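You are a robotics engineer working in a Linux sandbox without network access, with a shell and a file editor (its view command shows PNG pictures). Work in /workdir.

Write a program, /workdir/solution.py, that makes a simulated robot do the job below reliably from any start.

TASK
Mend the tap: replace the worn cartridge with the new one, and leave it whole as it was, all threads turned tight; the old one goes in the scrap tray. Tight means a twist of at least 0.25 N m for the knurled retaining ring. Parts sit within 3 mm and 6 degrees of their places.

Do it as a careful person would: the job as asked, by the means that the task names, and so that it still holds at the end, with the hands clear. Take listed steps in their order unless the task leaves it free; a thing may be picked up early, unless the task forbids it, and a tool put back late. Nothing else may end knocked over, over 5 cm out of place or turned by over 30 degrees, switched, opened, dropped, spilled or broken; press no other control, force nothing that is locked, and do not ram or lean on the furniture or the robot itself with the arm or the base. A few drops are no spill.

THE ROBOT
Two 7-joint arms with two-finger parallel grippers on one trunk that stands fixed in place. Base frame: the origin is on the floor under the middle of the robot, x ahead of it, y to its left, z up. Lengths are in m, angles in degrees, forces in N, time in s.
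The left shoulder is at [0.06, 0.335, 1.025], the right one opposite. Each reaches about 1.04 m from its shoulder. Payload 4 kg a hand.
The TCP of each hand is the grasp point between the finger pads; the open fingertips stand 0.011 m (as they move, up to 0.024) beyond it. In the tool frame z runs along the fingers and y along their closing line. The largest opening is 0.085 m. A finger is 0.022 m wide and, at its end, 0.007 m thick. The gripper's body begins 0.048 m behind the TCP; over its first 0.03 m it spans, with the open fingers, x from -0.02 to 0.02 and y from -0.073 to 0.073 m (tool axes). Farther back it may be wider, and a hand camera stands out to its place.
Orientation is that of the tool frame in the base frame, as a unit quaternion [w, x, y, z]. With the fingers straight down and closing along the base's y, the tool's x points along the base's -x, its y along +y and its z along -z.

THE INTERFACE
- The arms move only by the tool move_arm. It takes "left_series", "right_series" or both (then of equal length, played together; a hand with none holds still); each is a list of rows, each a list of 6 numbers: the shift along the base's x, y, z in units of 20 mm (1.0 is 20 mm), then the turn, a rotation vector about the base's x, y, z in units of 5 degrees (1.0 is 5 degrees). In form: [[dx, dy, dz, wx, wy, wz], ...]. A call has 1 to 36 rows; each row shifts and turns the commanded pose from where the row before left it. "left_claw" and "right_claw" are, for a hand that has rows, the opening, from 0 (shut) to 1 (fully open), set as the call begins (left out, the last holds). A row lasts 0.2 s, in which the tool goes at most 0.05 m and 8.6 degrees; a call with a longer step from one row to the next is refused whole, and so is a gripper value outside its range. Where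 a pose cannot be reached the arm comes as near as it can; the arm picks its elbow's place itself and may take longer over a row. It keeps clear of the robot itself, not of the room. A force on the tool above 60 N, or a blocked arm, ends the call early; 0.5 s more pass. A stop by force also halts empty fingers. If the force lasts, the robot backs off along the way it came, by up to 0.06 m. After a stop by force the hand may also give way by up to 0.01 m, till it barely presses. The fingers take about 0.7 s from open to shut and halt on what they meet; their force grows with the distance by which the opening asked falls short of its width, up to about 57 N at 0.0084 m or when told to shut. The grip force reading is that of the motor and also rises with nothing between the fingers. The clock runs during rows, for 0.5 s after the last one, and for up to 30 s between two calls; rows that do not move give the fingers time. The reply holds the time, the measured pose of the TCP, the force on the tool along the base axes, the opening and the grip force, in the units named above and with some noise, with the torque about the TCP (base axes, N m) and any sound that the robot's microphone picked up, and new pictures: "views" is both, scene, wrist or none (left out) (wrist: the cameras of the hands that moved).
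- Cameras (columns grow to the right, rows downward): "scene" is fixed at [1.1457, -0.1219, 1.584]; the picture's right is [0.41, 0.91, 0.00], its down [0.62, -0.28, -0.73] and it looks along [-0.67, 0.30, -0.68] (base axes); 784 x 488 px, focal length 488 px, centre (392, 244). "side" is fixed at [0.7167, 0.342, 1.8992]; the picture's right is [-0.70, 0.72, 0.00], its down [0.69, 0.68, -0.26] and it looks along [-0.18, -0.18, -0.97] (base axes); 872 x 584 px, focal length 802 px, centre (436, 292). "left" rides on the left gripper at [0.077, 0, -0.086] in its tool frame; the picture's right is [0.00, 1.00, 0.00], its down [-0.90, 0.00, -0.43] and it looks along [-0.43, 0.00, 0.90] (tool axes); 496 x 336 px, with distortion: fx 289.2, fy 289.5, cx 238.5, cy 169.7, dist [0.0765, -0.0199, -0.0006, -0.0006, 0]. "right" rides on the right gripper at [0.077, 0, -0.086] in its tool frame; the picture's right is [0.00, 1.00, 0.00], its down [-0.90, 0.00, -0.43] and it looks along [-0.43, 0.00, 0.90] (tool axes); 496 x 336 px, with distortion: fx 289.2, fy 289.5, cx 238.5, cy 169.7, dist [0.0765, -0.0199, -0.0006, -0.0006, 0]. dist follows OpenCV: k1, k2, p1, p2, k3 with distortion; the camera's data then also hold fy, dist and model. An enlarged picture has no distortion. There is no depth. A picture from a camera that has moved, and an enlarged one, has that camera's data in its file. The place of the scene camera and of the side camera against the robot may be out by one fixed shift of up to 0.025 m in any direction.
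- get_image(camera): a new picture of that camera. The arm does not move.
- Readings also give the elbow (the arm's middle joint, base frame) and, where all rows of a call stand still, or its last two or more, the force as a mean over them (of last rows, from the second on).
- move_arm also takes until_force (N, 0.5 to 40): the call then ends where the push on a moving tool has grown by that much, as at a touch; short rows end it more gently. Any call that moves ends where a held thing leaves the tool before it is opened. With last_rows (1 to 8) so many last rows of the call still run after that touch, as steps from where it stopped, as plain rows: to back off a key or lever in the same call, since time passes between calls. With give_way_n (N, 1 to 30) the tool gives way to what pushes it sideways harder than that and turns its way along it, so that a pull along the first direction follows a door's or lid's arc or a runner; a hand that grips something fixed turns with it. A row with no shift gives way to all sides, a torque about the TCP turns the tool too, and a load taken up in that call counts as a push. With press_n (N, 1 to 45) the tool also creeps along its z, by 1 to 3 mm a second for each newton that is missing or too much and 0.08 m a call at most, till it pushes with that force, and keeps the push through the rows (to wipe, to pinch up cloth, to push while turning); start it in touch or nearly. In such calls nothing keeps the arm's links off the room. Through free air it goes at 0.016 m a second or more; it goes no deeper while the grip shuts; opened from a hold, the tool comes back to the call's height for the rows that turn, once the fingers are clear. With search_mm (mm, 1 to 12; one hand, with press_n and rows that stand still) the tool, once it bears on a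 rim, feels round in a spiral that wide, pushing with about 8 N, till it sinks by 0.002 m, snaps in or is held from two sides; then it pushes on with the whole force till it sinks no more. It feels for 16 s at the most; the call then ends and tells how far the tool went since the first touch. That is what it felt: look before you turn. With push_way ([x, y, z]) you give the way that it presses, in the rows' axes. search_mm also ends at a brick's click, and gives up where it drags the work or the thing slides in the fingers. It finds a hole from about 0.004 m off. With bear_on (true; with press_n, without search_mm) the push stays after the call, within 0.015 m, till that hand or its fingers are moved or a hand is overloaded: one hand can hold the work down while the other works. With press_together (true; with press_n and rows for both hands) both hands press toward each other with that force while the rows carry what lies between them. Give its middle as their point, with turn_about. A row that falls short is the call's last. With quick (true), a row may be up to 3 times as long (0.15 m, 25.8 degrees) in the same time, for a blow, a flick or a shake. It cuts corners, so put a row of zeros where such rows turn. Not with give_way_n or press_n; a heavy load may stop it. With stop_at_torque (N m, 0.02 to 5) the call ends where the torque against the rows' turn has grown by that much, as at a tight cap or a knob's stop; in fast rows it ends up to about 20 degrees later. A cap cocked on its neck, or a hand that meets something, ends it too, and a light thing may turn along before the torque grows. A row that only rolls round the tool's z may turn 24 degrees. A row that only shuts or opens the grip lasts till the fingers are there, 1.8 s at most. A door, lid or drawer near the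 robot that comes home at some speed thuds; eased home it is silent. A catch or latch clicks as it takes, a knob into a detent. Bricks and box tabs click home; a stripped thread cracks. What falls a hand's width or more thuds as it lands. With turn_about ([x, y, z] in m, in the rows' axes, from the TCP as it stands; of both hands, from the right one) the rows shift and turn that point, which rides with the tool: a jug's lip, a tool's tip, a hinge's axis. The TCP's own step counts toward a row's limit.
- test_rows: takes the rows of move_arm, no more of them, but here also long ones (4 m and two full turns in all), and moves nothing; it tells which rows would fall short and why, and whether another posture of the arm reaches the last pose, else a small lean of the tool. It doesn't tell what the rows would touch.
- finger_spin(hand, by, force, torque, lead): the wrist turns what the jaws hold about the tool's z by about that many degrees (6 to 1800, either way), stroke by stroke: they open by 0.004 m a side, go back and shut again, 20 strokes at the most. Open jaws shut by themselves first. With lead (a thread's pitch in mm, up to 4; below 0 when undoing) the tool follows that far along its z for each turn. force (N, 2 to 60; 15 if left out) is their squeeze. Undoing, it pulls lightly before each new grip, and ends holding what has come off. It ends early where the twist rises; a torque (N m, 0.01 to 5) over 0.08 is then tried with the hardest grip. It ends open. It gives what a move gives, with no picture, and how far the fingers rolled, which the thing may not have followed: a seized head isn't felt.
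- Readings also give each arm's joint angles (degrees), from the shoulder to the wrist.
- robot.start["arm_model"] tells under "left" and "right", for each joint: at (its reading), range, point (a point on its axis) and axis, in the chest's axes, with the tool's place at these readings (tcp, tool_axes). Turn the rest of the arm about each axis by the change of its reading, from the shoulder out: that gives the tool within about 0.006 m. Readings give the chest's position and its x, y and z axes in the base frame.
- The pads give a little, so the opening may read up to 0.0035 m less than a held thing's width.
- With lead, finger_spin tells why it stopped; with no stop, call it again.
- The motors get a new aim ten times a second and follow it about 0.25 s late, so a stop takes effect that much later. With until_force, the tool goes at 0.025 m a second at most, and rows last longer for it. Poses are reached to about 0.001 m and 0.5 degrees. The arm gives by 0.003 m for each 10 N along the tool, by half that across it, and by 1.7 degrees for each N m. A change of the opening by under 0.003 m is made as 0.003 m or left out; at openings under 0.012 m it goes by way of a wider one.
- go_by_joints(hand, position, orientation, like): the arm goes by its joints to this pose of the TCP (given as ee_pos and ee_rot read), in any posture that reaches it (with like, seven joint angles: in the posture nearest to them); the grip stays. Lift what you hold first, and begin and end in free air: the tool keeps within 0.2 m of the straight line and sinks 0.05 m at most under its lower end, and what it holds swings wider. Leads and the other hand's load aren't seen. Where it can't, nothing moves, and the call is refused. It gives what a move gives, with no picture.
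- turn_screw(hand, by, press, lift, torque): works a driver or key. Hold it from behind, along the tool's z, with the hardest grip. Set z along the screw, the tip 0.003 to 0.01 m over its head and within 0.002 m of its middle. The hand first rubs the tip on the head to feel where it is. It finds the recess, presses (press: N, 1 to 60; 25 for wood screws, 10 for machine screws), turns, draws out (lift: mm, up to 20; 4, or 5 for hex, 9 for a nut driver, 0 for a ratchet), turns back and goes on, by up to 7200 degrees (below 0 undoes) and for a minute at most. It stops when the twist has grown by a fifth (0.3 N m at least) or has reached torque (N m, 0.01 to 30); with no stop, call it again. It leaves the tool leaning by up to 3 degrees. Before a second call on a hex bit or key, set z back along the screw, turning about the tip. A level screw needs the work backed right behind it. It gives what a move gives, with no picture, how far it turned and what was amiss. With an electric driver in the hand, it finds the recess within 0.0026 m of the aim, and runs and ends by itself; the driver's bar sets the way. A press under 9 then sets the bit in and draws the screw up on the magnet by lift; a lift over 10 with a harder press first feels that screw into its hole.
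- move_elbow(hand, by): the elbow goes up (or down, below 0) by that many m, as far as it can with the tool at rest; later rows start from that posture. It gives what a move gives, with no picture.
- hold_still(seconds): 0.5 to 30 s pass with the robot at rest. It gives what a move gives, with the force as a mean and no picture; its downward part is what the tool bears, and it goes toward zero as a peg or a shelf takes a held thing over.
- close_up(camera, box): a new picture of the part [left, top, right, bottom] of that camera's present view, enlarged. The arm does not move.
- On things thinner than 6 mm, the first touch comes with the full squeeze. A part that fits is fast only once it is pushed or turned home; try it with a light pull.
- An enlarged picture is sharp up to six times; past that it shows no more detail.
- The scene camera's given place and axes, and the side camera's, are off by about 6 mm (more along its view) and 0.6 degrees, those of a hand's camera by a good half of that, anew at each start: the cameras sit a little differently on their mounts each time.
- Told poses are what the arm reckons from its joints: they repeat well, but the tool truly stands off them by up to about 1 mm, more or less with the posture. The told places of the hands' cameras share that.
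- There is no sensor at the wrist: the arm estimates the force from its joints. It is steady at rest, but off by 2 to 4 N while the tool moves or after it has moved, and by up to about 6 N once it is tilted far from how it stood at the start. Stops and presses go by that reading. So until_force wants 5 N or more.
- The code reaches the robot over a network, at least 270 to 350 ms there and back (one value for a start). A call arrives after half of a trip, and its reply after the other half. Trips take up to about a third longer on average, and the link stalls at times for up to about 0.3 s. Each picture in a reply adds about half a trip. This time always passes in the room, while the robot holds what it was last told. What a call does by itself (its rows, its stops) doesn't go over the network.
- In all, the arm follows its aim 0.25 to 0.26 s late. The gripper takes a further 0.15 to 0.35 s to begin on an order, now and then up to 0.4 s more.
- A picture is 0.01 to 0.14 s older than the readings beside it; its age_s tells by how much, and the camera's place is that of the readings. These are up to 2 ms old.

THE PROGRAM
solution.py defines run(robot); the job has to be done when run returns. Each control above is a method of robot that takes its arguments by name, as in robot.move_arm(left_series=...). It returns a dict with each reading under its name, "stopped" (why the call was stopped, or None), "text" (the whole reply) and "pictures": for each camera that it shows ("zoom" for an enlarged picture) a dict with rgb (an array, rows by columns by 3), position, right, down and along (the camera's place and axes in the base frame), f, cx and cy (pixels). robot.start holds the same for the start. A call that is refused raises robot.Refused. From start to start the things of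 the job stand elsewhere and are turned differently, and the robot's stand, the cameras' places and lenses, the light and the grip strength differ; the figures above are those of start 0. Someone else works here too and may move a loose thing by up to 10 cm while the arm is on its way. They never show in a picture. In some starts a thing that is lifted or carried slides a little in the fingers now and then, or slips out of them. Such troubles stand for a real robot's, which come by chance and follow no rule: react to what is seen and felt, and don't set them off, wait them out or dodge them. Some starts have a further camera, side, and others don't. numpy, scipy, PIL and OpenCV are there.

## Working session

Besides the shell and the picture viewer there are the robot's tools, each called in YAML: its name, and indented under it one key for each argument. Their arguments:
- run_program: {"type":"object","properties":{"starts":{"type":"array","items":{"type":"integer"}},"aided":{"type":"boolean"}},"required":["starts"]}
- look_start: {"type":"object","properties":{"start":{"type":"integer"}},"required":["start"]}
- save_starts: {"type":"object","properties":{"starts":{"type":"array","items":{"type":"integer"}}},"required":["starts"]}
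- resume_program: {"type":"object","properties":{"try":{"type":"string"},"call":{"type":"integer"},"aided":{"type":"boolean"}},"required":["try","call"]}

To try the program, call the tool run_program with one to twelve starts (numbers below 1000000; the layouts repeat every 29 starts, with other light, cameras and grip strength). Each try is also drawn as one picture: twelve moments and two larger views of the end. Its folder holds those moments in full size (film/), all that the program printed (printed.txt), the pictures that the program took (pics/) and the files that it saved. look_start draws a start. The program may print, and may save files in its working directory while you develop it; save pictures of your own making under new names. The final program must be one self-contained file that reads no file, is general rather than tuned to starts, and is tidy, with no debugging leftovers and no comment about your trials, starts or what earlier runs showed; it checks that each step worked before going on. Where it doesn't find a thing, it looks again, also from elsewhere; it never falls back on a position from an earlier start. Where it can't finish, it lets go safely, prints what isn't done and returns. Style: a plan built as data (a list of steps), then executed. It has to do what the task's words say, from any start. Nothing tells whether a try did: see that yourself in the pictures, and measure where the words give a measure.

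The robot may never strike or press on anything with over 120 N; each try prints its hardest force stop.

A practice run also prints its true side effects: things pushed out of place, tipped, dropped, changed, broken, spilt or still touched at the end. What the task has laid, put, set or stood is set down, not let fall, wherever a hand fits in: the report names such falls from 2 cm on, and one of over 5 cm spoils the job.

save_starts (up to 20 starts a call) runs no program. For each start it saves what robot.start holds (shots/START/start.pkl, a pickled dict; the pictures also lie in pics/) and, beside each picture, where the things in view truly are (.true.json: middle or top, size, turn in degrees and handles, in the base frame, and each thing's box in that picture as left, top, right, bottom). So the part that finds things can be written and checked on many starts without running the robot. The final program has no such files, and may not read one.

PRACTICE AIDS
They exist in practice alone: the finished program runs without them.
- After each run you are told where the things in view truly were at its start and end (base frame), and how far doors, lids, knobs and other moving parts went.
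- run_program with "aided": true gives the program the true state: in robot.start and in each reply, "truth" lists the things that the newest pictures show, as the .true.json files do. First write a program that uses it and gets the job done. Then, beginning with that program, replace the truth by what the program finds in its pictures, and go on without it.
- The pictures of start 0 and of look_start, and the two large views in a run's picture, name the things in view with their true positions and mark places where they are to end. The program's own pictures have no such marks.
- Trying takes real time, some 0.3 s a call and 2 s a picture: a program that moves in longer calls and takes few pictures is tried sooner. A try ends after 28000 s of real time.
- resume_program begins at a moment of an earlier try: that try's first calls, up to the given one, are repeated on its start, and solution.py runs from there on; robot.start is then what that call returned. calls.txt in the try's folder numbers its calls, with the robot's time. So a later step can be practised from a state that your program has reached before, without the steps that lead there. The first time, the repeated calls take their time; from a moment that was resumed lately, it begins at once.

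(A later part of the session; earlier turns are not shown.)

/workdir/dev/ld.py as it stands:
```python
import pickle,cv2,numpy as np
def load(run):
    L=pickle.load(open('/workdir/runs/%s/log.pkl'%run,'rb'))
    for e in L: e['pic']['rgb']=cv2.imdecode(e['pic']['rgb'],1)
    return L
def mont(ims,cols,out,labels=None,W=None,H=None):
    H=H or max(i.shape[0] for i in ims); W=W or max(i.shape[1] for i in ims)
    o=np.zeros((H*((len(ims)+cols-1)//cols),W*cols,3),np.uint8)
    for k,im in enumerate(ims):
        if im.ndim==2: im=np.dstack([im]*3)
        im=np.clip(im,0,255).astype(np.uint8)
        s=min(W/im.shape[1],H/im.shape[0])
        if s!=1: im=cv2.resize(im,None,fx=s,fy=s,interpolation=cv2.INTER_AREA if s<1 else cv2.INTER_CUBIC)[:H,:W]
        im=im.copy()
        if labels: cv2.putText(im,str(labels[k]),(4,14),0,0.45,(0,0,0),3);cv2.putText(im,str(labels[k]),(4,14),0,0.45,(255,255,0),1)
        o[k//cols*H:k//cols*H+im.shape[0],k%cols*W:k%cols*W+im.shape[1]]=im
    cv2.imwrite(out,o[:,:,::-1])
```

```bash
cd /workdir; cut -c1-260 runs/019_start7/trace.txt | sed -n 18,175p
```

```text
15 get_image left [pic 11]
16 t52 move_arm series=[6.9, 64.7, 60.0, -26.9, 3.9, 33.8] claw=1.0 -> [0.608, 0.1634, 1.1317] y-80.6 l12.1 F[1.4, -1.2, -0.3] w0.0851 g0 j3 21 
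17 get_image left [pic 12]
# mount [1.85, 0.33, -0.19, 0.14, 0.47, -0.36] tap [0.612, 0.1214, 0.9633] tilt 0.33 [0.612, 0.124, 0.962]
# done: measure the tap
# STEP find_loose_things
18 t57 move_arm series=[4.9, -42.2, -64.8, 13.8, -10.5, -119.6] claw=1.0 -> [0.6123, 0.1218, 1.068] y158.9 l0.3 F[0.3, 0.0, 2.2] w0.0851 g0 j3 1 
19 get_image left [pic 13]
# find new cartridge [0.65] [0.466, 0.0492, 0.8509] tilt 0.0 err [0.0, -2.8, 0.9] true tilt 0
20 t60 move_arm series=[0.0, 0.0, 30.0, 0.0, 0.0, -70.0] claw=1.0 -> [0.6121, 0.1219, 1.0968] y89.0 l0.1 F[0.3, 0.1, -1.5] w0.0851 g0 j3 -11 
21 get_image left [pic 14]
# find new cartridge [0.72] [0.4656, 0.0495, 0.8509] tilt 0.0 err [-0.4, -2.5, 0.9] true tilt 0
22 t65 move_arm series=[0.0, 0.0, 0.0, 0.0, 0.0, 140.0] claw=1.0 -> [0.6121, 0.122, 1.0971] y-131.1 l0.4 F[1.6, 0.3, -0.4] w0.0851 g0 j3 12 
23 get_image left [pic 15]
# find new cartridge [0.76] [0.4657, 0.0489, 0.8512] tilt 0.0 err [-0.3, -3.1, 1.2] true tilt 0
24 t68 move_arm series=[111.1, 173.6, 30.0, 4.7, -12.3, -51.9] claw=1.0 -> [0.7235, 0.296, 1.1275] y176.5 l12.4 F[-0.2, -1.6, 0.9] w0.0851 g0 j3 4 
25 get_image left [pic 16]
26 t72 move_arm series=[-281.1, -4.2, -0.0, 1.1, 12.0, -3.2] claw=1.0 -> [0.4419, 0.2917, 1.1275] y173.3 l0.3 F[1.6, 0.3, 1.0] w0.0851 g0 j3 4 
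27 get_image left [pic 17]
# find new cartridge [0.78] [0.4669, 0.0494, 0.8505] tilt 0.0 err [0.9, -2.6, 0.5] true tilt 0
28 t76 move_arm series=[0.6, -339.4, -0.0, 0.0, 0.0, -38.4] claw=1.0 -> [0.4437, -0.0483, 1.1272] y135.0 l0.1 F[-0.6, 0.9, -0.1] w0.0851 g0 j3 -11 
29 get_image left [pic 18]
# find new cartridge [0.66] [0.4656, 0.0501, 0.8508] tilt 0.0 err [-0.4, -1.9, 0.8] true tilt 0
30 t79 move_arm series=[251.0, 47.6, -0.0, -12.0, -16.3, 16.8] claw=1.0 -> [0.6945, -0.0003, 1.127] y152.3 l20.2 F[-0.8, -1.2, 0.1] w0.0851 g0 j3 -6 
31 get_image left [pic 19]
# find new cartridge [0.12] None
# done: find the new cartridge and the scrap tray
# STEP put_aside handle
# grasp handle twist 55 lean 0 gap 0.002
32 t83 move_arm series=[-82.3, 122.7, -60.0, -0.1, 22.7, 60.6] claw=1.0 -> [0.6128, 0.1225, 1.0665] y-146.0 l0.3 F[2.8, -0.1, 0.5] w0.0851 g0 j3 2 
33 get_image left [pic 20]
# tap True [0.6121, 0.1213, 0.9613] 45.1
# find handle [0.78, 0.29, 0.32, 0.29] [0.6114, 0.1209, 0.9742] tilt 0.0 err [0.2, -3.2, 0.2] true tilt 0 yaw err -1.3
# grasp handle twist 54 lean 0 gap 0.001
34 t85 move_arm series=[-0.5, -0.5, -0.0, 0.0, 0.0, -1.4] claw=0.72 -> [0.6128, 0.1223, 1.0666] y-147.1 l0.1 F[1.6, 1.6, 1.6] w0.0612 g0 j3 2 
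35 t87 move_arm series=[-1.4, -1.4, -0.3, 0.1, 0.0, -0.4] claw=0.72 -> [0.611, 0.1203, 1.0665] y-147.6 l0.1 F[0.5, 0.4, 1.1] w0.0612 g0 j3 2 
36 t88 move_arm series=[0.0, 0.0, -6.6, -0.0, -0.0, 0.0] -> [0.6111, 0.1204, 1.0603] y-147.6 l0.1 F[1.4, 0.6, 1.3] w0.0612 g0 j3 2 
37 get_image left [pic 21]
38 close_up left [pic 22]
# pin handle [0.84] [0.6111, 0.1212, 0.9744] tilt 0.0 err [-0.1, -3.0, 0.4] true tilt 0 yaw err -2.2 over seat -0.9 off axis 0.9
39 t90 move_arm series=[-0.3, 0.3, -19.8, -0.0, -0.0, -0.9] -> [0.6108, 0.1206, 1.0399] y-148.6 l0.1 F[2.0, 0.7, -0.2] w0.0612 g0 j3 2 
40 t93 move_arm force=7 series=[0.0, 0.0, -40.0, -0.0, -0.0, 0.0] -> [0.6108, 0.1205, 0.9997] y-148.6 l0.1 F[1.4, 0.5, 0.7] w0.0612 g0 j3 2 
41 t96 move_arm series=[0.0, 0.0, 0.0, 0.0, 0.0, 0.0] claw=0.0 -> [0.6102, 0.1216, 1.0001] y-148.5 l0.0 F[1.6, 0.7, 0.0] w0.0388 g61 j3 2 
42 t100 move_arm series=[0.0, 0.0, 30.0, 0.0, 0.0, 0.0] -> [0.6103, 0.1209, 1.0311] y-148.4 l0.8 F[-2.3, 2.5, 0.6] w0.0376 g58 j3 2 ['heard: pop']
43 t102 move_arm series=[0.0, 0.0, 35.2, 0.0, -0.0, 0.0] -> [0.6105, 0.1202, 1.0589] y-148.6 l0.2 F[-0.7, 0.1, -0.3] w0.0019 g2 j3 2 ['stopped in row 3 (left hand): the held thing left the tool; the commanded pose is now the measured one']
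# pull the handle off: it slipped out of the fingers
# STEP recover
44 t104 move_arm series=[0.0, 0.0, 0.0, 0.0, 0.0, 0.0] claw=0.824 -> [0.6106, 0.1203, 1.0592] y-148.6 l0.2 F[-0.6, 0.2, 0.0] w0.0703 g0 j3 2 
# STEP put_aside handle
# grasp handle twist 53 lean 0 gap 0.045
45 t105 move_arm series=[0.6, 0.3, 7.4, -0.1, 0.2, 0.1] claw=1.0 -> [0.6108, 0.1202, 1.0658] y-148.6 l0.2 F[0.6, 0.1, -1.2] w0.0851 g0 j3 2 
46 get_image left [pic 23]
# tap True [0.6117, 0.1216, 0.9613] 45.1
# find handle [0.78, 0.3, 0.34, 0.3] [0.6111, 0.1213, 0.9757] tilt 0.0 err [-0.5, -2.4, 0.7] true tilt 0 yaw err 1.2
# grasp handle twist 54 lean 0 gap 0.002
47 t108 move_arm series=[0.1, 0.8, 0.0, -0.0, -0.0, 1.4] claw=0.72 -> [0.6113, 0.121, 1.0661] y-147.1 l0.2 F[1.0, -0.4, 0.1] w0.0612 g0 j3 2 
48 t109 move_arm series=[0.0, 0.0, -5.1, -0.0, -0.0, 0.0] -> [0.6113, 0.1208, 1.0608] y-147.1 l0.2 F[1.0, -1.1, 1.4] w0.0612 g0 j3 2 
49 get_image left [pic 24]
50 close_up left [pic 25]
# pin handle [0.85] [0.6112, 0.1211, 0.9758] tilt 0.0 err [-0.4, -2.6, 0.8] true tilt 0 yaw err 1.3 over seat 0.5 off axis 0.6
51 t111 move_arm series=[0.1, -0.2, -19.9, -0.0, -0.0, 0.1] -> [0.6114, 0.1208, 1.0416] y-147.1 l0.2 F[0.4, 0.0, -0.3] w0.0612 g0 j3 2 
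52 t115 move_arm force=7 series=[0.0, 0.0, -40.0, -0.0, -0.0, 0.0] -> [0.6116, 0.1208, 1.0022] y-147.1 l0.2 F[0.4, 0.1, 1.6] w0.0612 g0 j3 2 
53 t117 move_arm series=[0.0, 0.0, 0.0, 0.0, 0.0, 0.0] claw=0.0 -> [0.6111, 0.1213, 1.0021] y-147.0 l0.2 F[-1.0, 1.8, 1.2] w0.0391 g61 j3 2 
54 t121 move_arm series=[0.0, 0.0, 30.0, 0.0, 0.0, 0.0] -> [0.6113, 0.121, 1.0318] y-147.0 l0.2 F[0.7, 0.8, -0.3] w0.0391 g61 j3 2 
55 t122 move_arm series=[0.0, 0.0, 34.5, 0.0, 0.0, 0.0] -> [0.6111, 0.121, 1.0657] y-147.0 l0.2 F[0.7, 1.4, -0.5] w0.0391 g61 j3 3 
56 t124 move_arm series=[0.0, 0.0, 0.6, 0.0, 0.0, 0.0] -> [0.6109, 0.1209, 1.067] y-147.0 l0.2 F[0.3, 0.9, -0.7] w0.0391 g61 j3 3 
# place handle [-0.164, -0.068, -0.0] room 0.070 gap 0.029
57 t127 move_arm series=[-66.8, -164.1, 0.0, 0.2, -0.1, -71.0] -> [0.5443, -0.043, 1.0666] y142.0 l0.2 F[0.4, 2.5, -1.4] w0.0391 g61 j3 -10 
58 get_image left [pic 26]
59 t128 move_arm series=[0.0, 0.0, 0.0, -0.0, -0.0, 0.0] -> [0.5444, -0.0426, 1.067] y142.0 l0.3 F[0.4, 2.5, -1.3] w0.0391 g61 j3 -10 
60 t130 move_arm series=[0.0, 0.0, -128.7, 0.0, -0.0, -0.0] -> [0.5445, -0.0428, 0.9386] y142.1 l0.3 F[0.7, -1.2, -0.1] w0.0391 g61 j3 -10 
61 t133 move_arm force=7 series=[0.0, 0.0, -40.0, 0.0, -0.0, -0.0] -> [0.5447, -0.0427, 0.8985] y142.0 l0.3 F[0.7, -0.5, 0.7] w0.0391 g60 j3 -10 
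62 t137 move_arm force=7 series=[0.0, 0.0, -30.0, 0.0, -0.0, -0.0] -> [0.5446, -0.0428, 0.8767] y142.0 l0.3 F[2.4, 0.6, 1.9] w0.0391 g61 j3 -10 
63 t138 move_arm series=[0.0, 0.0, 0.0, 0.0, 0.0, 0.0] claw=0.72 -> [0.5446, -0.0428, 0.8768] y142.0 l0.3 F[2.5, 0.6, 1.7] w0.0612 g0 j3 -10 
64 t140 move_arm series=[0.0, 0.0, 55.0, 0.0, 0.0, 0.0] -> [0.5445, -0.0432, 0.9316] y142.0 l0.3 F[-0.8, -1.5, -2.7] w0.0612 g0 j3 -10 
65 t142 move_arm series=[0.0, 0.0, 134.6, 0.0, 0.0, 0.0] -> [0.5442, -0.0426, 1.0657] y142.0 l0.3 F[-0.1, 2.2, 0.5] w0.0612 g0 j3 -9 
66 t144 move_arm series=[0.1, 0.1, 0.0, -0.1, 0.3, 0.0] claw=1.0 -> [0.5449, -0.0425, 1.0664] y141.9 l0.2 F[-0.3, 0.9, 0.9] w0.0851 g0 j3 -9 
67 get_image left [pic 27]
# find handle [0.33, 0.33, 0.61] [0.5457, -0.0443, 0.8507] tilt 0.0 err [-0.6, -2.8, 0.7] true tilt 0 yaw err -1.1
# done: pull the handle off
# STEP put_aside ring
# grasp ring twist 0 lean 0 gap 0.003
68 t147 move_arm series=[67.0, 164.3, 0.0, 0.0, 0.0, 16.8] claw=1.0 -> [0.6119, 0.1225, 1.0661] y158.9 l0.2 F[1.3, -0.9, 0.0] w0.0851 g0 j3 -6 
69 get_image left [pic 28]
# tap True [0.6119, 0.1212, 0.9613] 45.1
# find ring [0.59, 0.46, 0.47, 0.41] [0.6118, 0.1214, 0.9534] tilt 0.0 err [-0.2, -2.6, 1.4] true tilt 0
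# grasp ring twist 0 lean 0 gap 0.003
70 t150 move_arm series=[0.1, -0.1, 0.0, 0.0, 0.0, -0.0] claw=0.841 -> [0.6118, 0.122, 1.0662] y158.8 l0.1 F[1.2, -0.9, 0.0] w0.0711 g0 j3 -6 
71 t151 move_arm series=[0.0, 0.0, -30.7, 0.0, 0.0, 0.0] -> [0.6119, 0.1217, 1.0358] y158.9 l0.3 F[0.3, 1.3, 0.3] w0.0711 g0 j3 -7 
72 get_image left [pic 29]
73 close_up left [pic 30]
# pin ring [0.66] [0.6122, 0.1212, 0.9545] tilt 0.0 err [0.2, -2.8, 2.5] true tilt 0 over seat 1.2 off axis 0.2
74 t153 move_arm series=[0.4, -0.2, -18.9, 0.0, 0.0, 0.0] -> [0.6123, 0.1214, 1.0168] y158.9 l0.2 F[1.3, 0.9, 2.1] w0.0711 g0 j3 -7 
75 t157 move_arm force=7 series=[0.0, 0.0, -40.0, 0.0, 0.0, -0.0] -> [0.6125, 0.1213, 0.9765] y158.9 l0.2 F[1.2, 0.1, 1.6] w0.0711 g0 j3 -7 
76 t160 move_arm series=[0.0, 0.0, 0.0, 0.0, 0.0, -100.0] claw=0.771 -> [0.6129, 0.1221, 0.9766] y58.8 l0.2 F[2.2, 0.7, 0.4] w0.0654 g0 j3 -28 
77 t162 move_arm series=[0.0, 0.0, 0.0, 0.0, 0.0, 0.0] claw=0.0 -> [0.6119, 0.1229, 0.9775] y58.9 l0.4 F[-0.4, 4.3, 1.6] w0.0490 g61 j3 -28 
78 t164 move_arm series=[0.0, 0.0, 1.0, 0.0, 0.0, 0.0] -> [0.6119, 0.1229, 0.9775] y58.9 l0.4 F[1.0, 4.4, 1.5] w0.0490 g61 j3 -28 
79 t168 move_arm series=[0.0, 0.0, 0.8, 0.0, 0.0, 200.0] -> [0.6116, 0.1223, 0.9791] y-101.0 l0.8 F[-3.2, 4.8, -0.9] w0.0490 g61 j3 66 
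80 t169 move_arm series=[0.0, 0.0, 2.0, 0.0, 0.0, 0.0] -> [0.6116, 0.1223, 0.9791] y-100.9 l0.7 F[-3.9, 4.5, -3.3] w0.0490 g62 j3 66 
81 t172 move_arm series=[0.0, 0.0, 0.0, 0.0, 0.0, 0.0] claw=0.771 -> [0.6115, 0.1222, 0.9791] y-101.0 l0.7 F[2.0, -1.1, -1.4] w0.0657 g0 j3 66 
82 t178 move_arm series=[0.0, 0.0, -3.0, -0.0, 0.0, -200.0] claw=0.771 -> [0.6121, 0.1212, 0.9789] y58.9 l0.3 F[0.6, 0.4, 0.0] w0.0657 g0 j3 25 
83 t180 move_arm series=[0.0, 0.0, 0.0, 0.0, 0.0, 0.0] claw=0.0 -> [0.6113, 0.122, 0.9792] y59.0 l0.4 F[-4.2, 2.7, 1.1] w0.0509 g62 j3 25 
84 t181 move_arm series=[0.0, 0.0, 1.0, 0.0, 0.0, 0.0] -> [0.6113, 0.122, 0.9792] y59.0 l0.4 F[-3.0, 1.8, -0.1] w0.0509 g62 j3 25 
85 t185 move_arm series=[0.0, 0.0, 0.8, 0.0, 0.0, 200.0] -> [0.6119, 0.1231, 0.9803] y-100.6 l0.6 F[-5.2, 6.0, -2.8] w0.0509 g62 j3 67 
86 t187 move_arm series=[0.0, 0.0, 2.0, 0.0, 0.0, 0.0] -> [0.6119, 0.123, 0.9803] y-100.6 l0.7 F[-4.3, 6.1, -5.1] w0.0509 g62 j3 67 
87 t189 move_arm series=[0.0, 0.0, 0.0, 0.0, 0.0, 0.0] claw=0.771 -> [0.6119, 0.123, 0.9803] y-100.2 l0.6 F[0.9, 1.1, -2.2] w0.0657 g0 j3 67 
88 t195 move_arm series=[0.0, 0.0, -3.0, -0.0, 0.0, -200.0] claw=0.771 -> [0.6121, 0.1214, 0.9807] y58.9 l0.1 F[1.1, -1.0, -0.5] w0.0657 g0 j3 26 
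89 t196 move_arm series=[0.1, -0.2, -2.3, -0.1, -0.1, -0.1] claw=0.771 -> [0.6123, 0.1216, 0.9782] y59.0 l0.2 F[1.3, 0.1, -0.5] w0.0657 g0 j3 26 
90 t198 move_arm series=[0.0, 0.0, 0.0, 0.0, 0.0, 0.0] claw=0.0 -> [0.6114, 0.122, 0.9788] y59.0 l0.2 F[-2.9, 1.5, 0.1] w0.0509 g61 j3 26 
91 t200 move_arm series=[0.0, 0.0, 1.0, 0.0, 0.0, 0.0] -> [0.6114, 0.122, 0.9788] y59.1 l0.4 F[-4.0, 2.4, 0.8] w0.0509 g62 j3 26 
92 t204 move_arm series=[0.0, 0.0, 0.8, 0.0, 0.0, 200.0] -> [0.6119, 0.1231, 0.9798] y-100.9 l0.5 F[-2.7, 3.6, -1.5] w0.0509 g60 j3 68 
93 t205 move_arm series=[0.0, 0.0, 2.0, 0.0, 0.0, 0.0] -> [0.612, 0.123, 0.9797] y-100.9 l0.3 F[-4.5, 3.7, -2.1] w0.0509 g61 j3 68 
94 t207 move_arm series=[0.0, 0.0, 0.0, 0.0, 0.0, 0.0] claw=0.771 -> [0.612, 0.1231, 0.9798] y-100.7 l0.4 F[1.3, 0.8, -0.7] w0.0657 g0 j3 68 
95 t213 move_arm series=[0.0, 0.0, -3.0, -0.0, -0.0, -200.0] claw=0.771 -> [0.6124, 0.1214, 0.9796] y58.8 l0.1 F[1.4, 0.9, -0.3] w0.0657 g0 j3 28 
96 t215 move_arm series=[0.0, 0.0, 0.0, 0.0, 0.0, 0.0] claw=0.0 -> [0.6115, 0.122, 0.9804] y59.0 l0.3 F[-1.1, 0.6, -1.0] w0.0498 g61 j3 28 
97 t217 move_arm series=[0.0, 0.0, 1.0, 0.0, 0.0, 0.0] -> [0.6115, 0.122, 0.9804] y59.0 l0.3 F[-0.7, 0.4, -1.6] w0.0498 g60 j3 28 
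98 t221 move_arm series=[0.0, 0.0, 0.8, 0.0, 0.0, 200.0] -> [0.6119, 0.1229, 0.9813] y-100.6 l0.5 F[-4.1, 3.2, -1.8] w0.0498 g61 j3 70 
99 t222 move_arm series=[0.0, 0.0, 2.0, 0.0, 0.0, 0.0] -> [0.6119, 0.123, 0.9813] y-100.6 l0.5 F[-2.2, 4.7, -8.0] w0.0498 g61 j3 70 
100 t224 move_arm series=[0.0, 0.0, 0.0, 0.0, 0.0, 0.0] claw=0.771 -> [0.6119, 0.123, 0.9814] y-100.3 l0.6 F[0.4, 0.6, 0.6] w0.0657 g0 j3 70 
101 t231 move_arm series=[0.0, 0.0, -3.0, -0.0, -0.0, -200.0] claw=0.771 -> [0.6122, 0.1212, 0.9811] y59.0 l0.1 F[1.4, 1.1, -0.5] w0.0657 g0 j3 30 
102 t233 move_arm series=[0.0, 0.0, 0.0, 0.0, 0.0, 0.0] claw=0.0 -> [0.6116, 0.1219, 0.9814] y59.1 l0.3 F[-2.3, 1.8, -1.1] w0.0505 g62 j3 30 
103 t234 move_arm series=[0.0, 0.0, 1.0, 0.0, 0.0, 0.0] -> [0.6116, 0.1219, 0.9814] y59.1 l0.3 F[-1.7, 1.6, -1.7] w0.0505 g61 j3 30 
104 t238 move_arm series=[0.0, 0.0, 0.8, 0.0, 0.0, 200.0] -> [0.612, 0.1229, 0.9826] y-100.7 l0.4 F[-4.2, 3.1, -0.6] w0.0505 g62 j3 71 
105 t240 move_arm series=[0.0, 0.0, 2.0, 0.0, 0.0, 0.0] -> [0.6121, 0.1228, 0.9826] y-100.7 l0.5 F[-2.7, 4.8, -5.8] w0.0505 g61 j3 71 
106 t242 move_arm series=[0.0, 0.0, 0.0, 0.0, 0.0, 0.0] claw=0.771 -> [0.612, 0.1228, 0.9827] y-100.6 l0.3 F[2.4, 0.1, -1.2] w0.0657 g0 j3 71 
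107 t248 move_arm series=[0.0, 0.0, -3.8, -0.0, -0.0, -200.0] claw=0.771 -> [0.613, 0.1208, 0.9804] y59.1 l0.1 F[-0.2, -1.5, 1.5] w0.0657 g0 j3 30 
108 t250 move_arm series=[0.0, 0.0, 0.0, 0.0, 0.0, 0.0] claw=0.0 -> [0.6116, 0.122, 0.9808] y59.2 l0.3 F[-3.0, -1.6, 0.1] w0.0509 g60 j3 30 
109 t251 move_arm series=[0.0, 0.0, 1.0, 0.0, 0.0, 0.0] -> [0.6117, 0.122, 0.9808] y59.3 l0.3 F[-3.0, -1.7, 0.3] w0.0509 g61 j3 30 
110 t255 move_arm series=[0.0, 0.0, 0.8, 0.0, 0.0, 200.0] -> [0.6124, 0.1227, 0.9824] y-100.6 l0.3 F[-1.5, 5.7, 0.7] w0.0509 g61 j3 72 
111 t257 move_arm series=[0.0, 0.0, 2.0, 0.0, 0.0, 0.0] -> [0.6127, 0.1217, 0.9842] y-100.8 l0.3 F[-0.7, 3.0, -0.7] w0.0509 g61 j3 72 
112 t261 move_arm series=[0.0, 0.0, 30.0, 0.0, 0.0, 0.0] -> [0.6127, 0.1211, 1.0143] y-100.9 l0.3 F[1.5, -0.4, 0.2] w0.0509 g61 j3 72 
113 t263 move_arm series=[0.0, 0.0, 52.0, 0.0, 0.0, 0.0] -> [0.6119, 0.1215, 1.067] y-100.9 l0.3 F[-0.3, -0.3, -2.5] w0.0509 g60 j3 71 
114 t264 move_arm series=[0.0, 0.0, 0.4, -0.0, 0.0, -0.0] -> [0.6119, 0.1215, 1.0667] y-100.9 l0.2 F[-0.3, -0.4, -2.6] w0.0509 g61 j3 71 
# place ring [0.243, 0.068, -0.0] room 0.074 gap 0.026
115 t267 move_arm series=[124.2, 219.5, 0.0, -0.8, -8.3, 11.7] -> [0.7373, 0.3411, 1.0673] y-89.2 l8.4 F[1.8, -0.9, -0.6] w0.0509 g60 j3 68 
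116 get_image left [pic 31]
117 t269 move_arm series=[-0.0, 0.0, 0.0, -0.0, -0.0, 0.0] -> [0.737, 0.3413, 1.0673] y-89.2 l8.4 F[1.1, -0.5, -0.6] w0.0509 g59 j3 68 
118 t271 move_arm series=[0.0, 0.0, -132.0, -0.1, 8.0, -0.0] -> [0.7371, 0.3409, 0.9349] y-89.4 l0.4 F[1.8, -0.6, 1.4] w0.0502 g57 j3 67 
119 t274 move_arm force=7 series=[0.0, 0.0, -40.0, -0.0, -0.0, -0.0] -> [0.7366, 0.3407, 0.8956] y-89.4 l0.4 F[2.4, 1.2, 2.4] w0.0502 g56 j3 66 
120 t277 move_arm force=7 series=[0.0, 0.0, -30.0, 0.0, 0.0, 0.0] -> [0.7369, 0.3416, 0.8761] y-89.4 l0.8 F[1.2, 0.1, 0.2] w0.0502 g56 j3 65 
121 t279 move_arm series=[0.0, 0.0, 0.0, 0.0, 0.0, 0.0] claw=0.841 -> [0.737, 0.3413, 0.876] y-89.4 l0.5 F[2.7, 0.6, 1.1] w0.0718 g0 j3 66 
122 t281 move_arm series=[0.0, 0.0, 55.0, 0.0, 0.0, 0.0] -> [0.7363, 0.3409, 0.9311] y-89.4 l0.4 F[1.5, 1.4, -0.6] w0.0718 g0 j3 65 
123 t283 move_arm series=[0.0, 0.0, 135.2, 0.1, -8.0, 0.0] -> [0.7366, 0.3413, 1.0664] y-89.2 l8.2 F[2.5, -1.5, -0.3] w0.0718 g0 j3 66 
124 t284 move_arm series=[-29.9, -0.0, -0.0, 0.2, 0.7, 0.2] claw=1.0 -> [0.7063, 0.3407, 1.0663] y-89.3 l7.6 F[2.0, 0.1, -1.0] w0.0847 g0 j3 68 
125 get_image left [pic 32]
# find ring [0.77, 0.27, 0.2] [0.7378, 0.3397, 0.8514] tilt 0.0 err [1.8, -2.3, 1.4] true tilt 0
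# done: unscrew the ring
# STEP scrap worn cartridge
# grasp worn cartridge twist 0 lean 0 gap -0.009
126 t289 move_arm series=[-94.9, -220.4, 0.0, 7.7, 8.1, -111.7] claw=1.0 -> [0.6125, 0.1198, 1.0652] y158.7 l0.6 F[0.1, 0.9, 0.8] w0.0847 g0 j3 55 
127 get_image left [pic 33]
# tap True [0.6125, 0.1212, 0.9613] 45.2
# find worn cartridge [0.63, 0.39, 0.41, 0.3] [0.6126, 0.1205, 0.9312] tilt 0.0 err [0.6, -2.5, 3.2] true tilt 1
# grasp worn cartridge twist 0 lean 0 gap -0.008
128 t291 move_arm series=[0.5, -0.6, 0.0, 0.0, 0.0, -0.0] claw=0.541 -> [0.6125, 0.1201, 1.0654] y158.8 l0.6 F[0.1, 0.8, 0.9] w0.0460 g0 j3 55 
129 t292 move_arm series=[0.0, 0.0, -11.9, 0.0, 0.0, 0.0] -> [0.6123, 0.1198, 1.0537] y158.8 l0.6 F[2.8, -0.3, 0.4] w0.0460 g0 j3 55 
130 get_image left [pic 34]
131 close_up left [pic 35]
```

```bash
cd /workdir; cut -c1-280 runs/019_start7/trace.txt | sed -n '176,$p'
```

```text
# pin worn cartridge [0.64] [0.6123, 0.1207, 0.9302] tilt 0.0 err [0.3, -2.3, 2.2] true tilt 1 over seat 0.9 off axis 0.6
132 t295 move_arm series=[-0.3, 0.1, -20.9, 0.0, 0.0, -0.0] -> [0.6125, 0.1206, 1.0331] y158.8 l0.6 F[0.5, 1.2, 0.1] w0.0460 g0 j3 54 
133 t298 move_arm force=7 series=[0.0, 0.0, -40.0, 0.0, 0.0, 0.0] -> [0.6124, 0.1198, 0.9934] y158.8 l0.6 F[1.7, 0.3, 1.3] w0.0460 g0 j3 55 
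134 t300 move_arm series=[0.0, 0.0, 0.0, 0.0, 0.0, 0.0] claw=0.0 -> [0.6128, 0.1211, 0.9937] y158.9 l0.8 F[2.3, 3.7, -0.8] w0.0239 g63 j3 55 
135 t304 move_arm series=[0.0, 0.0, 30.0, 0.0, 0.0, 0.0] -> [0.6127, 0.1206, 1.0237] y158.9 l0.6 F[2.9, 1.7, -1.3] w0.0239 g63 j3 54 
136 t306 move_arm series=[0.0, 0.0, 42.6, 0.0, 0.0, 0.0] -> [0.6124, 0.1198, 1.0663] y158.9 l0.5 F[0.8, 0.6, -1.6] w0.0236 g62 j3 54 
137 t307 move_arm series=[0.0, 0.0, 0.2, 0.0, 0.0, 0.0] -> [0.6124, 0.1198, 1.0659] y158.9 l0.5 F[0.6, 0.6, -1.5] w0.0236 g63 j3 54 
138 t310 move_arm series=[-202.0, -156.1, 0.0, 0.0, 0.0, -25.4] -> [0.4109, -0.0354, 1.0666] y133.5 l0.3 F[1.8, 0.9, -0.9] w0.0236 g63 j3 54 
139 get_image left [pic 36]
140 t312 move_arm series=[-7.9, 2.4, 0.0, 0.6, -0.6, -0.2] -> [0.4031, -0.0335, 1.0658] y133.5 l1.3 F[0.9, -2.4, -0.2] w0.0236 g63 j3 55 
141 t313 move_arm series=[0.0, 0.0, -87.5, 0.0, -0.0, 0.0] -> [0.4027, -0.0333, 0.9781] y133.5 l1.3 F[2.3, -0.8, 0.4] w0.0236 g62 j3 53 
142 t316 move_arm force=7 series=[0.0, 0.0, -40.0, 0.0, 0.0, 0.0] -> [0.4033, -0.0333, 0.9388] y133.5 l1.3 F[2.2, 1.5, 1.7] w0.0236 g63 j3 51 
143 t320 move_arm force=7 series=[0.0, 0.0, -30.0, 0.0, 0.0, 0.0] -> [0.4027, -0.0336, 0.9191] y133.5 l1.3 F[1.3, 1.7, 1.4] w0.0236 g63 j3 51 
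144 t321 move_arm series=[0.0, 0.0, 0.0, 0.0, 0.0, 0.0] claw=0.541 -> [0.4027, -0.0337, 0.9191] y133.5 l1.3 F[1.5, 1.5, 0.6] w0.0460 g0 j3 51 
145 t323 move_arm series=[0.0, 0.0, 55.0, 0.0, 0.0, 0.0] -> [0.4032, -0.0334, 0.9742] y133.5 l1.3 F[2.8, 0.7, -0.1] w0.0460 g0 j3 52 
146 t325 move_arm series=[0.0, 0.0, 92.2, 0.0, 0.0, 0.0] -> [0.4027, -0.0335, 1.066] y133.5 l1.3 F[2.5, -0.6, -1.2] w0.0460 g0 j3 55 
147 t326 move_arm series=[0.1, 1.5, 0.0, -0.8, 1.0, -0.5] claw=1.0 -> [0.4028, -0.0317, 1.0663] y132.8 l0.1 F[3.1, 2.2, 0.0] w0.0851 g0 j3 54 
148 get_image left [pic 37]
# done: put the worn cartridge in the scrap tray
# STEP set_on new cartridge
# grasp new cartridge twist 0 lean 0 gap 0.039
149 t329 move_arm series=[63.3, 81.4, 0.0, -0.0, 0.0, 11.8] claw=1.0 -> [0.4664, 0.0498, 1.0659] y144.4 l0.2 F[1.6, 0.1, -0.1] w0.0851 g0 j3 57 
150 get_image left [pic 38]
# find new cartridge [0.72, 0.59, 0.52] [0.4661, 0.05, 0.8512] tilt 0.0 err [0.1, -2.0, 1.2] true tilt 0
# grasp new cartridge twist 0 lean 0 gap 0.040
151 t331 move_arm series=[0.0, 0.7, 0.0, -0.0, 0.0, 0.1] claw=0.541 -> [0.4662, 0.0495, 1.0661] y144.8 l0.2 F[0.9, 1.3, 0.7] w0.0460 g0 j3 57 
152 t333 move_arm series=[0.0, 0.0, -91.9, -0.0, 0.0, 0.0] -> [0.4663, 0.0503, 0.9739] y144.8 l0.1 F[2.2, 1.8, 1.8] w0.0460 g0 j3 55 
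153 get_image left [pic 39]
154 close_up left [pic 40]
# pin new cartridge [0.82] [0.4655, 0.0508, 0.8512] tilt 0.0 err [-0.5, -1.2, 1.2] true tilt 0 over seat -78.1 off axis 163.1
155 t335 move_arm series=[-0.5, 0.8, -20.0, -0.0, 0.0, 0.0] -> [0.466, 0.0509, 0.9541] y144.8 l0.1 F[1.5, 1.4, 0.5] w0.0460 g0 j3 54 
156 t339 move_arm force=7 series=[0.0, 0.0, -40.0, -0.0, 0.0, 0.0] -> [0.4656, 0.0509, 0.9145] y144.8 l0.1 F[-0.1, 2.2, 1.1] w0.0460 g0 j3 53 
157 t341 move_arm series=[0.0, 0.0, 0.0, 0.0, 0.0, 0.0] claw=0.0 -> [0.4656, 0.0508, 0.9149] y144.8 l0.2 F[-0.1, 2.2, 1.5] w0.0236 g63 j3 53 
158 t343 move_arm series=[0.0, 0.0, 55.0, 0.0, 0.0, 0.0] -> [0.466, 0.0511, 0.9695] y144.8 l0.2 F[1.3, -1.6, -0.6] w0.0236 g63 j3 54 
159 t345 move_arm series=[0.0, 0.0, 96.8, 0.0, 0.0, 0.0] -> [0.4658, 0.0513, 1.0663] y144.8 l0.2 F[-0.3, -0.6, 0.3] w0.0236 g62 j3 56 
160 t346 move_arm series=[0.0, 0.0, 0.0, 0.0, 0.0, 0.0] -> [0.4657, 0.0512, 1.0659] y144.8 l0.2 F[-0.3, -0.5, 0.3] w0.0236 g63 j3 56 
161 t348 move_arm series=[146.9, 70.5, 0.0, -0.1, -0.1, 13.9] -> [0.6128, 0.1216, 1.0658] y158.3 l0.3 F[1.2, 1.9, 0.0] w0.0236 g62 j3 53 
162 t349 move_arm series=[0.0, -0.0, -21.3, -0.0, 0.0, -0.0] -> [0.613, 0.1215, 1.0447] y158.3 l0.3 F[3.0, 0.1, -1.3] w0.0236 g63 j3 55 
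163 get_image left [pic 41]
# tap True [0.6126, 0.1213, 0.9613] 45.2
164 close_up left [pic 42]
# held new cartridge q 0.88 [0.6131, 0.121, 0.9801] tilt 1.3 err [0.1, -2.0, 1.1] true tilt 0 vs expected [0.2, 0.3, 0.9]
165 t352 move_arm series=[1.3, 0.0, 0.9, 0.4, 1.1, -0.0] -> [0.6138, 0.1213, 1.0454] y158.4 l1.2 F[1.5, -0.9, -1.0] w0.0236 g63 j3 54 
166 t358 move_arm force=7 series=[0.3, -0.1, -56.0, 0.0, 0.0, -0.0] -> [0.6138, 0.1219, 0.9936] y158.4 l1.2 F[-0.1, -0.4, 0.9] w0.0236 g62 j3 53 
167 t360 move_arm series=[0.0, 0.0, 0.0, 0.0, 0.0, 0.0] claw=0.541 -> [0.6138, 0.1219, 0.9936] y158.4 l1.2 F[0.2, -0.7, 0.3] w0.0460 g0 j3 53 
168 t362 move_arm series=[0.0, 0.0, 55.0, 0.0, 0.0, 0.0] -> [0.6139, 0.122, 1.0485] y158.4 l1.2 F[1.5, -1.6, -1.1] w0.0460 g0 j3 52 
169 t363 move_arm series=[0.0, 0.0, 17.7, 0.0, 0.0, 0.0] -> [0.614, 0.122, 1.0663] y158.4 l1.2 F[1.3, -0.4, -1.3] w0.0460 g0 j3 52 
170 t365 move_arm series=[-1.4, -0.2, 0.0, -0.1, -1.1, 0.4] claw=1.0 -> [0.6126, 0.122, 1.0663] y158.9 l0.0 F[0.8, 0.7, 0.2] w0.0847 g0 j3 52 
171 get_image left [pic 43]
# tap True [0.6124, 0.1213, 0.9613] 45.2
# find new cartridge [0.68, 0.45, 0.36, 0.27] [0.6125, 0.1213, 0.9306] tilt 0.0 err [0.5, -1.7, 2.6] true tilt 0
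172 close_up left [pic 44]
# pin new cartridge [0.75] [0.6128, 0.1213, 0.9312] tilt 0.0 err [0.8, -1.7, 3.2] true tilt 0 over seat 1.9 off axis 0.3
# done: put the new cartridge in
# STEP set_on ring
# grasp ring twist 80 lean 0 gap 0.017
173 t370 move_arm series=[95.2, 217.8, 0.0, -7.0, -8.0, 101.2] claw=1.0 -> [0.7074, 0.3403, 1.0665] y-99.8 l8.0 F[2.0, -1.5, 0.3] w0.0847 g0 j3 68 
174 get_image left [pic 45]
# find ring [0.82, 0.31, 0.21] [0.7377, 0.3398, 0.851] tilt 0.0 err [1.7, -2.2, 1.0] true tilt 0
# grasp ring twist 80 lean 0 gap 0.017
175 t373 move_arm series=[30.1, 0.3, 0.0, 0.0, 0.0, 0.0] claw=0.841 -> [0.737, 0.3401, 1.066] y-99.8 l7.8 F[0.1, 1.8, -1.3] w0.0718 g0 j3 64 
176 t375 move_arm series=[0.0, 0.0, -133.0, -0.1, 8.0, 0.0] -> [0.7375, 0.3402, 0.9325] y-99.7 l0.0 F[1.7, -0.6, -0.2] w0.0718 g0 j3 64 
177 get_image left [pic 46]
178 close_up left [pic 47]
# set the ring on: the ring is not where it was seen
# STEP recover
179 t378 move_arm series=[0.0, 0.0, 0.0, 0.0, 0.0, 0.0] claw=0.986 -> [0.7375, 0.3404, 0.9336] y-99.7 l0.0 F[1.2, 0.9, -1.3] w0.0840 g0 j3 64 
180 t380 move_arm series=[0.0, 0.0, 55.0, 0.0, 0.0, 0.0] -> [0.7373, 0.3408, 0.9887] y-99.7 l0.0 F[0.3, 1.9, -0.8] w0.0840 g0 j3 61 
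181 t381 move_arm series=[0.0, 0.0, 78.8, 0.1, -8.0, 0.0] -> [0.7376, 0.3408, 1.0675] y-99.6 l8.0 F[0.3, 0.0, 0.9] w0.0840 g0 j3 62 
# STEP set_on ring
# grasp ring twist 80 lean 0 gap 0.017
182 t383 move_arm series=[-30.0, -0.6, 0.0, -0.0, -0.0, 0.0] claw=1.0 -> [0.7077, 0.3396, 1.0677] y-99.6 l8.0 F[0.7, -0.8, -0.9] w0.0840 g0 j3 67 
183 get_image left [pic 48]
# find ring [0.07, 0.64, 0.3, 0.22] [0.8209, 0.3895, 0.8512] tilt 0.0 err [1.9, -1.5, 1.2] true tilt 0
# grasp ring twist 40 lean 18 gap 0.028
184 t386 move_arm series=[97.3, 34.2, 0.0, 21.7, -8.8, -33.1] claw=0.841 -> [0.8047, 0.374, 1.0665] y-135.0 l24.6 F[0.3, 1.3, 0.9] w0.0718 g0 j3 66 
185 t388 move_arm series=[0.0, -0.0, -133.3, -0.4, 8.0, 0.0] -> [0.8047, 0.3737, 0.9333] y-135.8 l17.8 F[1.1, -1.3, 1.1] w0.0718 g0 j3 64 
186 get_image left [pic 49]
187 close_up left [pic 50]
# pin ring [0.85] [0.8197, 0.3885, 0.8513] tilt 0.0 err [0.7, -2.5, 1.3] true tilt 0 over seat -101.9 off axis 338.2
188 t390 move_arm series=[3.2, 3.3, -18.9, -0.0, -0.0, 0.0] -> [0.808, 0.3772, 0.9141] y-135.8 l17.8 F[2.4, 1.1, 1.0] w0.0718 g0 j3 63 
189 t393 move_arm force=7 series=[8.9, 8.6, -38.0, 0.0, -0.0, -0.0] -> [0.8168, 0.3858, 0.8758] y-135.8 l18.0 F[2.3, -0.8, 1.3] w0.0718 g0 j3 64 
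190 t396 move_arm series=[0.0, 0.0, 0.0, 0.0, 0.0, 0.0] claw=0.0 -> [0.8169, 0.3859, 0.8769] y-135.8 l18.1 F[2.0, 0.0, 3.0] w0.0509 g62 j3 64 
191 t398 move_arm series=[0.0, 0.0, 55.0, -0.0, -0.0, 0.0] -> [0.8164, 0.3859, 0.9315] y-135.8 l18.1 F[3.5, -0.8, 0.1] w0.0509 g62 j3 64 
192 t400 move_arm series=[0.0, 0.0, 135.2, 0.5, -8.0, -0.0] -> [0.8169, 0.3856, 1.0657] y-135.0 l24.7 F[1.2, 0.2, -0.4] w0.0509 g62 j3 66 
193 t401 move_arm series=[0.0, 0.0, 0.0, -0.0, 0.0, -0.0] -> [0.8168, 0.3857, 1.0657] y-135.0 l24.7 F[1.2, 0.2, -0.2] w0.0509 g62 j3 66 
194 t403 move_arm series=[-208.3, -263.0, 0.0, 2.0, 7.8, -65.0] -> [0.7066, 0.2482, 1.0662] y-169.4 l19.2 F[0.8, -0.7, 0.9] w0.0122 g2 j3 64 ['heard: thud', 'stopped in row 7 (left hand): the held thing left the tool; the commanded pose is now the measured one']
# set the ring on: it slipped out of the fingers
# STEP recover
195 t406 move_arm series=[0.0, 0.0, 0.0, 0.0, 0.0, 0.0] claw=0.824 -> [0.7064, 0.248, 1.0662] y-169.4 l19.0 F[2.0, -0.1, 0.7] w0.0699 g0 j3 64 
# STEP set_on ring
# grasp ring twist 0 lean 12 gap 0.075
196 t408 move_arm series=[-10.7, 2.6, 0.1, -0.1, 15.3, -18.0] claw=1.0 -> [0.6962, 0.2509, 1.0658] y172.4 l3.9 F[2.9, -0.7, -0.2] w0.0847 g0 j3 53 
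197 get_image left [pic 51]
# find ring [0.34, 0.26, 0.29] None
198 t411 move_arm series=[-2.1, 0.3, 30.0, 4.8, -0.6, -69.8] claw=1.0 -> [0.6942, 0.2504, 1.0964] y102.3 l4.1 F[2.1, 0.9, -0.8] w0.0847 g0 j3 42 
199 get_image left [pic 52]
# find ring [0.53, 0.53, 0.32] [0.8491, 0.2681, 0.8508] tilt 0.0 err [-2.9, -4.9, 0.8] true tilt 180
# grasp ring twist 0 lean 18 gap 0.016
200 t415 move_arm series=[132.8, 19.0, -30.0, -20.3, -20.2, 69.8] claw=0.841 -> [0.8274, 0.2697, 1.066] y175.2 l25.9 F[2.5, 0.3, -0.7] w0.0718 g0 j3 53 
201 t417 move_arm series=[-0.0, 0.0, -133.7, 0.7, 8.0, 0.0] -> [0.8271, 0.2695, 0.9322] y175.0 l18.1 F[1.4, -0.8, -0.4] w0.0718 g0 j3 49 
202 get_image left [pic 53]
203 close_up left [pic 54]
# set the ring on: the ring is not where it was seen
# STEP recover
204 t420 move_arm series=[0.0, 0.0, 0.0, 0.0, 0.0, 0.0] claw=0.986 -> [0.8271, 0.2698, 0.9322] y175.0 l18.1 F[1.4, -0.7, -0.5] w0.0840 g0 j3 49 
205 t422 move_arm series=[0.0, 0.0, 55.0, 0.0, 0.0, 0.0] -> [0.8271, 0.27, 0.9866] y175.0 l18.0 F[2.5, -0.4, 0.6] w0.0840 g0 j3 49 
206 t424 move_arm series=[0.0, 0.0, 79.1, -0.7, -8.0, -0.0] -> [0.8273, 0.2699, 1.0667] y175.2 l25.8 F[3.4, -0.1, 1.0] w0.0840 g0 j3 52 
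# STEP set_on ring
# grasp ring twist 0 lean 18 gap 0.016
207 t426 move_arm series=[-39.5, 3.9, 0.0, 0.8, 10.0, 0.1] claw=1.0 -> [0.7881, 0.2743, 1.0663] y175.1 l15.9 F[1.5, 0.0, 0.4] w0.0840 g0 j3 50 
208 get_image left [pic 55]
# find ring [0.3, 0.45, 0.31, 0.31] [0.8526, 0.2699, 0.8512] tilt 0.0 err [0.6, -3.1, 1.2] true tilt 180
# grasp ring twist 0 lean 18 gap 0.020
209 t429 move_arm series=[42.5, -1.6, 0.0, -0.8, -10.0, 0.1] claw=0.841 -> [0.8308, 0.2725, 1.0665] y175.2 l25.6 F[0.4, -0.3, 1.3] w0.0718 g0 j3 50 
210 t431 move_arm series=[0.0, 0.0, -133.3, 0.7, 8.0, 0.0] -> [0.8304, 0.272, 0.9333] y175.1 l17.8 F[0.9, 1.8, -0.8] w0.0718 g0 j3 49 
211 get_image left [pic 56]
212 close_up left [pic 57]
# pin ring [0.48] [0.8527, 0.2699, 0.8512] tilt 0.0 err [0.7, -3.1, 1.2] true tilt 180 over seat -102.1 off axis 282.5
213 t433 move_arm series=[6.3, -0.5, -19.0, 0.0, -0.0, -0.0] -> [0.8365, 0.271, 0.9137] y175.1 l18.0 F[3.8, 0.4, 0.0] w0.0718 g0 j3 49 
214 t436 move_arm force=7 series=[12.3, -1.0, -38.0, 0.0, 0.0, 0.0] -> [0.8489, 0.2704, 0.8756] y175.1 l18.0 F[1.9, -0.2, 1.7] w0.0718 g0 j3 48 
215 t438 move_arm series=[0.0, 0.0, 0.0, 0.0, 0.0, 0.0] claw=0.0 -> [0.8493, 0.2701, 0.8767] y175.2 l18.1 F[3.4, 2.3, 1.4] w0.0505 g61 j3 48 
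216 t440 move_arm series=[0.0, 0.0, 55.0, 0.0, 0.0, 0.0] -> [0.849, 0.2708, 0.9304] y175.2 l17.8 F[2.9, 1.2, -2.1] w0.0505 g62 j3 47 
217 t443 move_arm series=[0.0, 0.0, 135.4, -0.7, -8.0, 0.0] -> [0.8488, 0.2701, 1.0664] y175.2 l25.9 F[1.1, 0.2, 1.4] w0.0498 g59 j3 50 
218 t444 move_arm series=[0.0, 0.0, 0.0, 0.0, 0.0, 0.0] -> [0.849, 0.2702, 1.0659] y175.2 l25.9 F[1.8, -0.3, 0.9] w0.0498 g59 j3 50 
219 t447 move_arm series=[-239.8, -147.6, 0.0, 1.7, 7.8, -16.5] -> [0.6088, 0.1226, 1.0659] y158.9 l17.8 F[1.7, 0.6, -1.8] w0.0498 g59 j3 56 
220 t449 move_arm series=[0.0, 0.0, -30.5, 0.0, -0.0, -0.0] -> [0.6086, 0.1221, 1.036] y158.8 l17.9 F[3.3, -0.4, -0.9] w0.0498 g59 j3 55 
221 get_image left [pic 58]
# tap True [0.6115, 0.1218, 0.9613] 45.3
222 close_up left [pic 59]
# held ring q 0.77 [0.6079, 0.1217, 1.0085] tilt 20.0 err [-4.1, 0.7, -2.5] true tilt 180 vs expected [-4.3, 0.5, 0.7]
223 t452 move_arm series=[-5.8, 3.3, 0.5, -7.7, -18.3, 0.1] -> [0.6029, 0.1259, 1.0359] y158.9 l37.9 F[3.0, -0.1, 0.3] w0.0498 g58 j3 55 
224 get_image left [pic 60]
# tap True [0.6111, 0.1222, 0.9613] 45.2
225 close_up left [pic 61]
# held ring q 0.72 [0.6071, 0.1235, 1.0061] tilt 11.0 err [-3.9, 0.5, 4.1] true tilt 160 vs expected [-5.6, -0.1, 0.5]
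226 t454 move_arm series=[-1.7, 0.9, 2.4, -4.1, -10.0, 0.2] -> [0.6017, 0.1269, 1.0386] y159.1 l48.8 F[4.5, -0.6, -1.6] w0.0498 g59 j3 29 
227 get_image left [pic 62]
# tap True [0.6101, 0.1229, 0.9613] 45.3
228 close_up left [pic 63]
# held ring q 0.77 [0.6131, 0.1219, 1.0063] tilt 3.5 err [1.1, -1.1, 6.3] true tilt 149 vs expected [-1.6, -0.4, 4.1]
229 t457 move_arm series=[-1.2, 0.3, 4.6, 1.3, 3.2, -0.0] -> [0.6007, 0.1271, 1.0429] y159.0 l45.2 F[2.0, -0.8, -0.6] w0.0498 g59 j3 42 
230 t462 move_arm force=7 series=[0.3, -0.1, -61.0, 0.0, 0.0, 0.0] -> [0.6003, 0.127, 1.0086] y159.0 l45.2 F[2.2, 0.7, -0.5] w0.0498 g59 j3 28 
231 t464 move_arm force=7 series=[0.3, 0.1, -26.4, -0.1, -0.1, 0.1] -> [0.6, 0.1274, 1.0084] y159.0 l45.5 F[2.4, 0.5, 1.9] w0.0498 g59 j3 27 
232 t468 move_arm n=10 mm=5 way=[0, 0, -1] series=[0.0, 0.0, 0.0, 0.0, 0.0, 0.0] -> [0.5985, 0.1291, 0.9972] y159.1 l45.6 F[1.9, -0.6, 2.3] w0.0498 g58 j3 18 ['the left tool went since the first touch: [-0.0014, 0.002, -0.0114]', 'stopped in row 2 (left hand): it sank and bears a
# set the ring on: the ring does not go down into its place
# STEP recover
233 t470 move_arm series=[0.0, 0.0, 55.0, 0.0, 0.0, 0.0] -> [0.599, 0.1292, 1.0519] y159.1 l45.8 F[1.8, -1.2, 0.4] w0.0498 g58 j3 40 
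234 t471 move_arm series=[0.0, 0.0, 14.1, 0.0, 0.0, 0.0] -> [0.599, 0.1288, 1.0658] y159.1 l45.8 F[3.6, -2.1, -1.4] w0.0498 g59 j3 44 
# STEP set_on ring
235 t473 move_arm series=[0.0, 0.0, 0.0, 0.0, 0.0, 0.0] -> [0.599, 0.129, 1.0657] y159.1 l45.8 F[3.5, -2.0, -1.4] w0.0498 g58 j3 43 
236 t474 move_arm series=[1.7, -1.9, 0.0, 0.4, 0.1, 0.2] -> [0.6008, 0.1273, 1.0655] y159.0 l45.4 F[2.4, -1.2, -0.5] w0.0498 g58 j3 44 
237 t475 move_arm series=[0.0, 0.0, -23.1, -0.0, 0.0, -0.0] -> [0.6005, 0.1272, 1.0426] y159.0 l45.3 F[1.2, 0.2, 0.8] w0.0498 g58 j3 38 
238 get_image left [pic 64]
# tap False [0.6101, 0.1229, 0.9613] 45.3
# tap False [0.6101, 0.1229, 0.9613] 45.3
# set the ring on: the tap is not to be seen
# STEP recover
239 t477 move_arm series=[0.0, 0.0, 23.7, 0.0, 0.0, 0.0] -> [0.6005, 0.1272, 1.067] y159.0 l45.4 F[2.0, 0.4, -2.1] w0.0498 g58 j3 44 
# STEP give_up
# place ring [0.119, 0.054, 0.0] room 0.086 gap 0.026
240 t480 move_arm series=[48.2, 124.9, 0.0, -0.1, 0.0, -17.7] -> [0.6487, 0.2525, 1.0668] y141.4 l45.5 F[1.9, -1.4, 0.0] w0.0498 g58 j3 23 
241 get_image left [pic 65]
242 t481 move_arm series=[0.0, 0.0, 0.0, 0.0, 0.0, 0.0] -> [0.6485, 0.2522, 1.0667] y141.4 l45.4 F[2.0, -1.3, 0.0] w0.0498 g58 j3 23 
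243 t483 move_arm series=[0.0, 0.0, -122.0, 0.0, 0.0, 0.0] -> [0.6486, 0.2528, 0.9439] y141.4 l45.3 F[2.0, -2.0, -0.7] w0.0498 g58 j3 17 
244 t486 move_arm force=7 series=[0.0, 0.0, -40.0, 0.0, -0.0, -0.0] -> [0.6485, 0.2523, 0.9041] y141.3 l45.3 F[1.6, -1.4, 0.2] w0.0498 g58 j3 15 
245 t490 move_arm force=7 series=[0.0, 0.0, -30.0, -0.0, 0.0, 0.0] -> [0.6487, 0.2521, 0.8811] y141.3 l45.2 F[4.1, -0.5, 2.0] w0.0498 g58 j3 14 
246 t492 move_arm series=[0.0, 0.0, 0.0, 0.0, 0.0, 0.0] claw=0.841 -> [0.6485, 0.2524, 0.8812] y141.6 l45.7 F[2.4, -1.0, 0.7] w0.0714 g0 j3 14 
247 t494 move_arm series=[0.0, 0.0, 55.0, 0.0, 0.0, 0.0] -> [0.6482, 0.2526, 0.9357] y141.6 l45.7 F[1.2, -0.3, -0.6] w0.0714 g0 j3 15 
248 t496 move_arm series=[0.0, 0.0, 130.2, -0.0, 0.0, 0.0] -> [0.6487, 0.2526, 1.0669] y141.5 l45.4 F[1.3, 2.1, 0.4] w0.0714 g0 j3 21 
249 t499 move_arm series=[-59.6, -121.2, 115.0, 21.8, 35.5, 16.2] claw=1.0 -> [0.5891, 0.131, 1.1809] y158.9 l4.4 F[2.8, 0.8, -0.5] w0.0851 g0 j3 34 
250 t504 go_by_joi  -> [0.3001, 0.4997, 1.2405] y-55.0 l19.8 F[4.2, 0.4, 0.1] w0.0851 g0 j3 7 
# not done: set the ring on; screw the ring down; tighten the ring; set the handle on; press the handle home; take the hands clear
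```

```bash
cd /workdir; cat > /tmp/m1.py <<'E'
import sys; sys.path.insert(0,'/workdir/dev')
from ld import *
L=load(sys.argv[1]); idx=[int(a) for a in sys.argv[3:]]
mont([L[i]['pic']['rgb'] for i in idx],int(sys.argv[2]),'/tmp/v/m.png',['%d %s'%(i,L[i]['tag']) for i in idx],496,336)
E
mkdir -p /tmp/v; python /tmp/m1.py 019_start7 3 45 46 49 50 52 54 57 58 59 42 44 30
```

```text
(no output)
```

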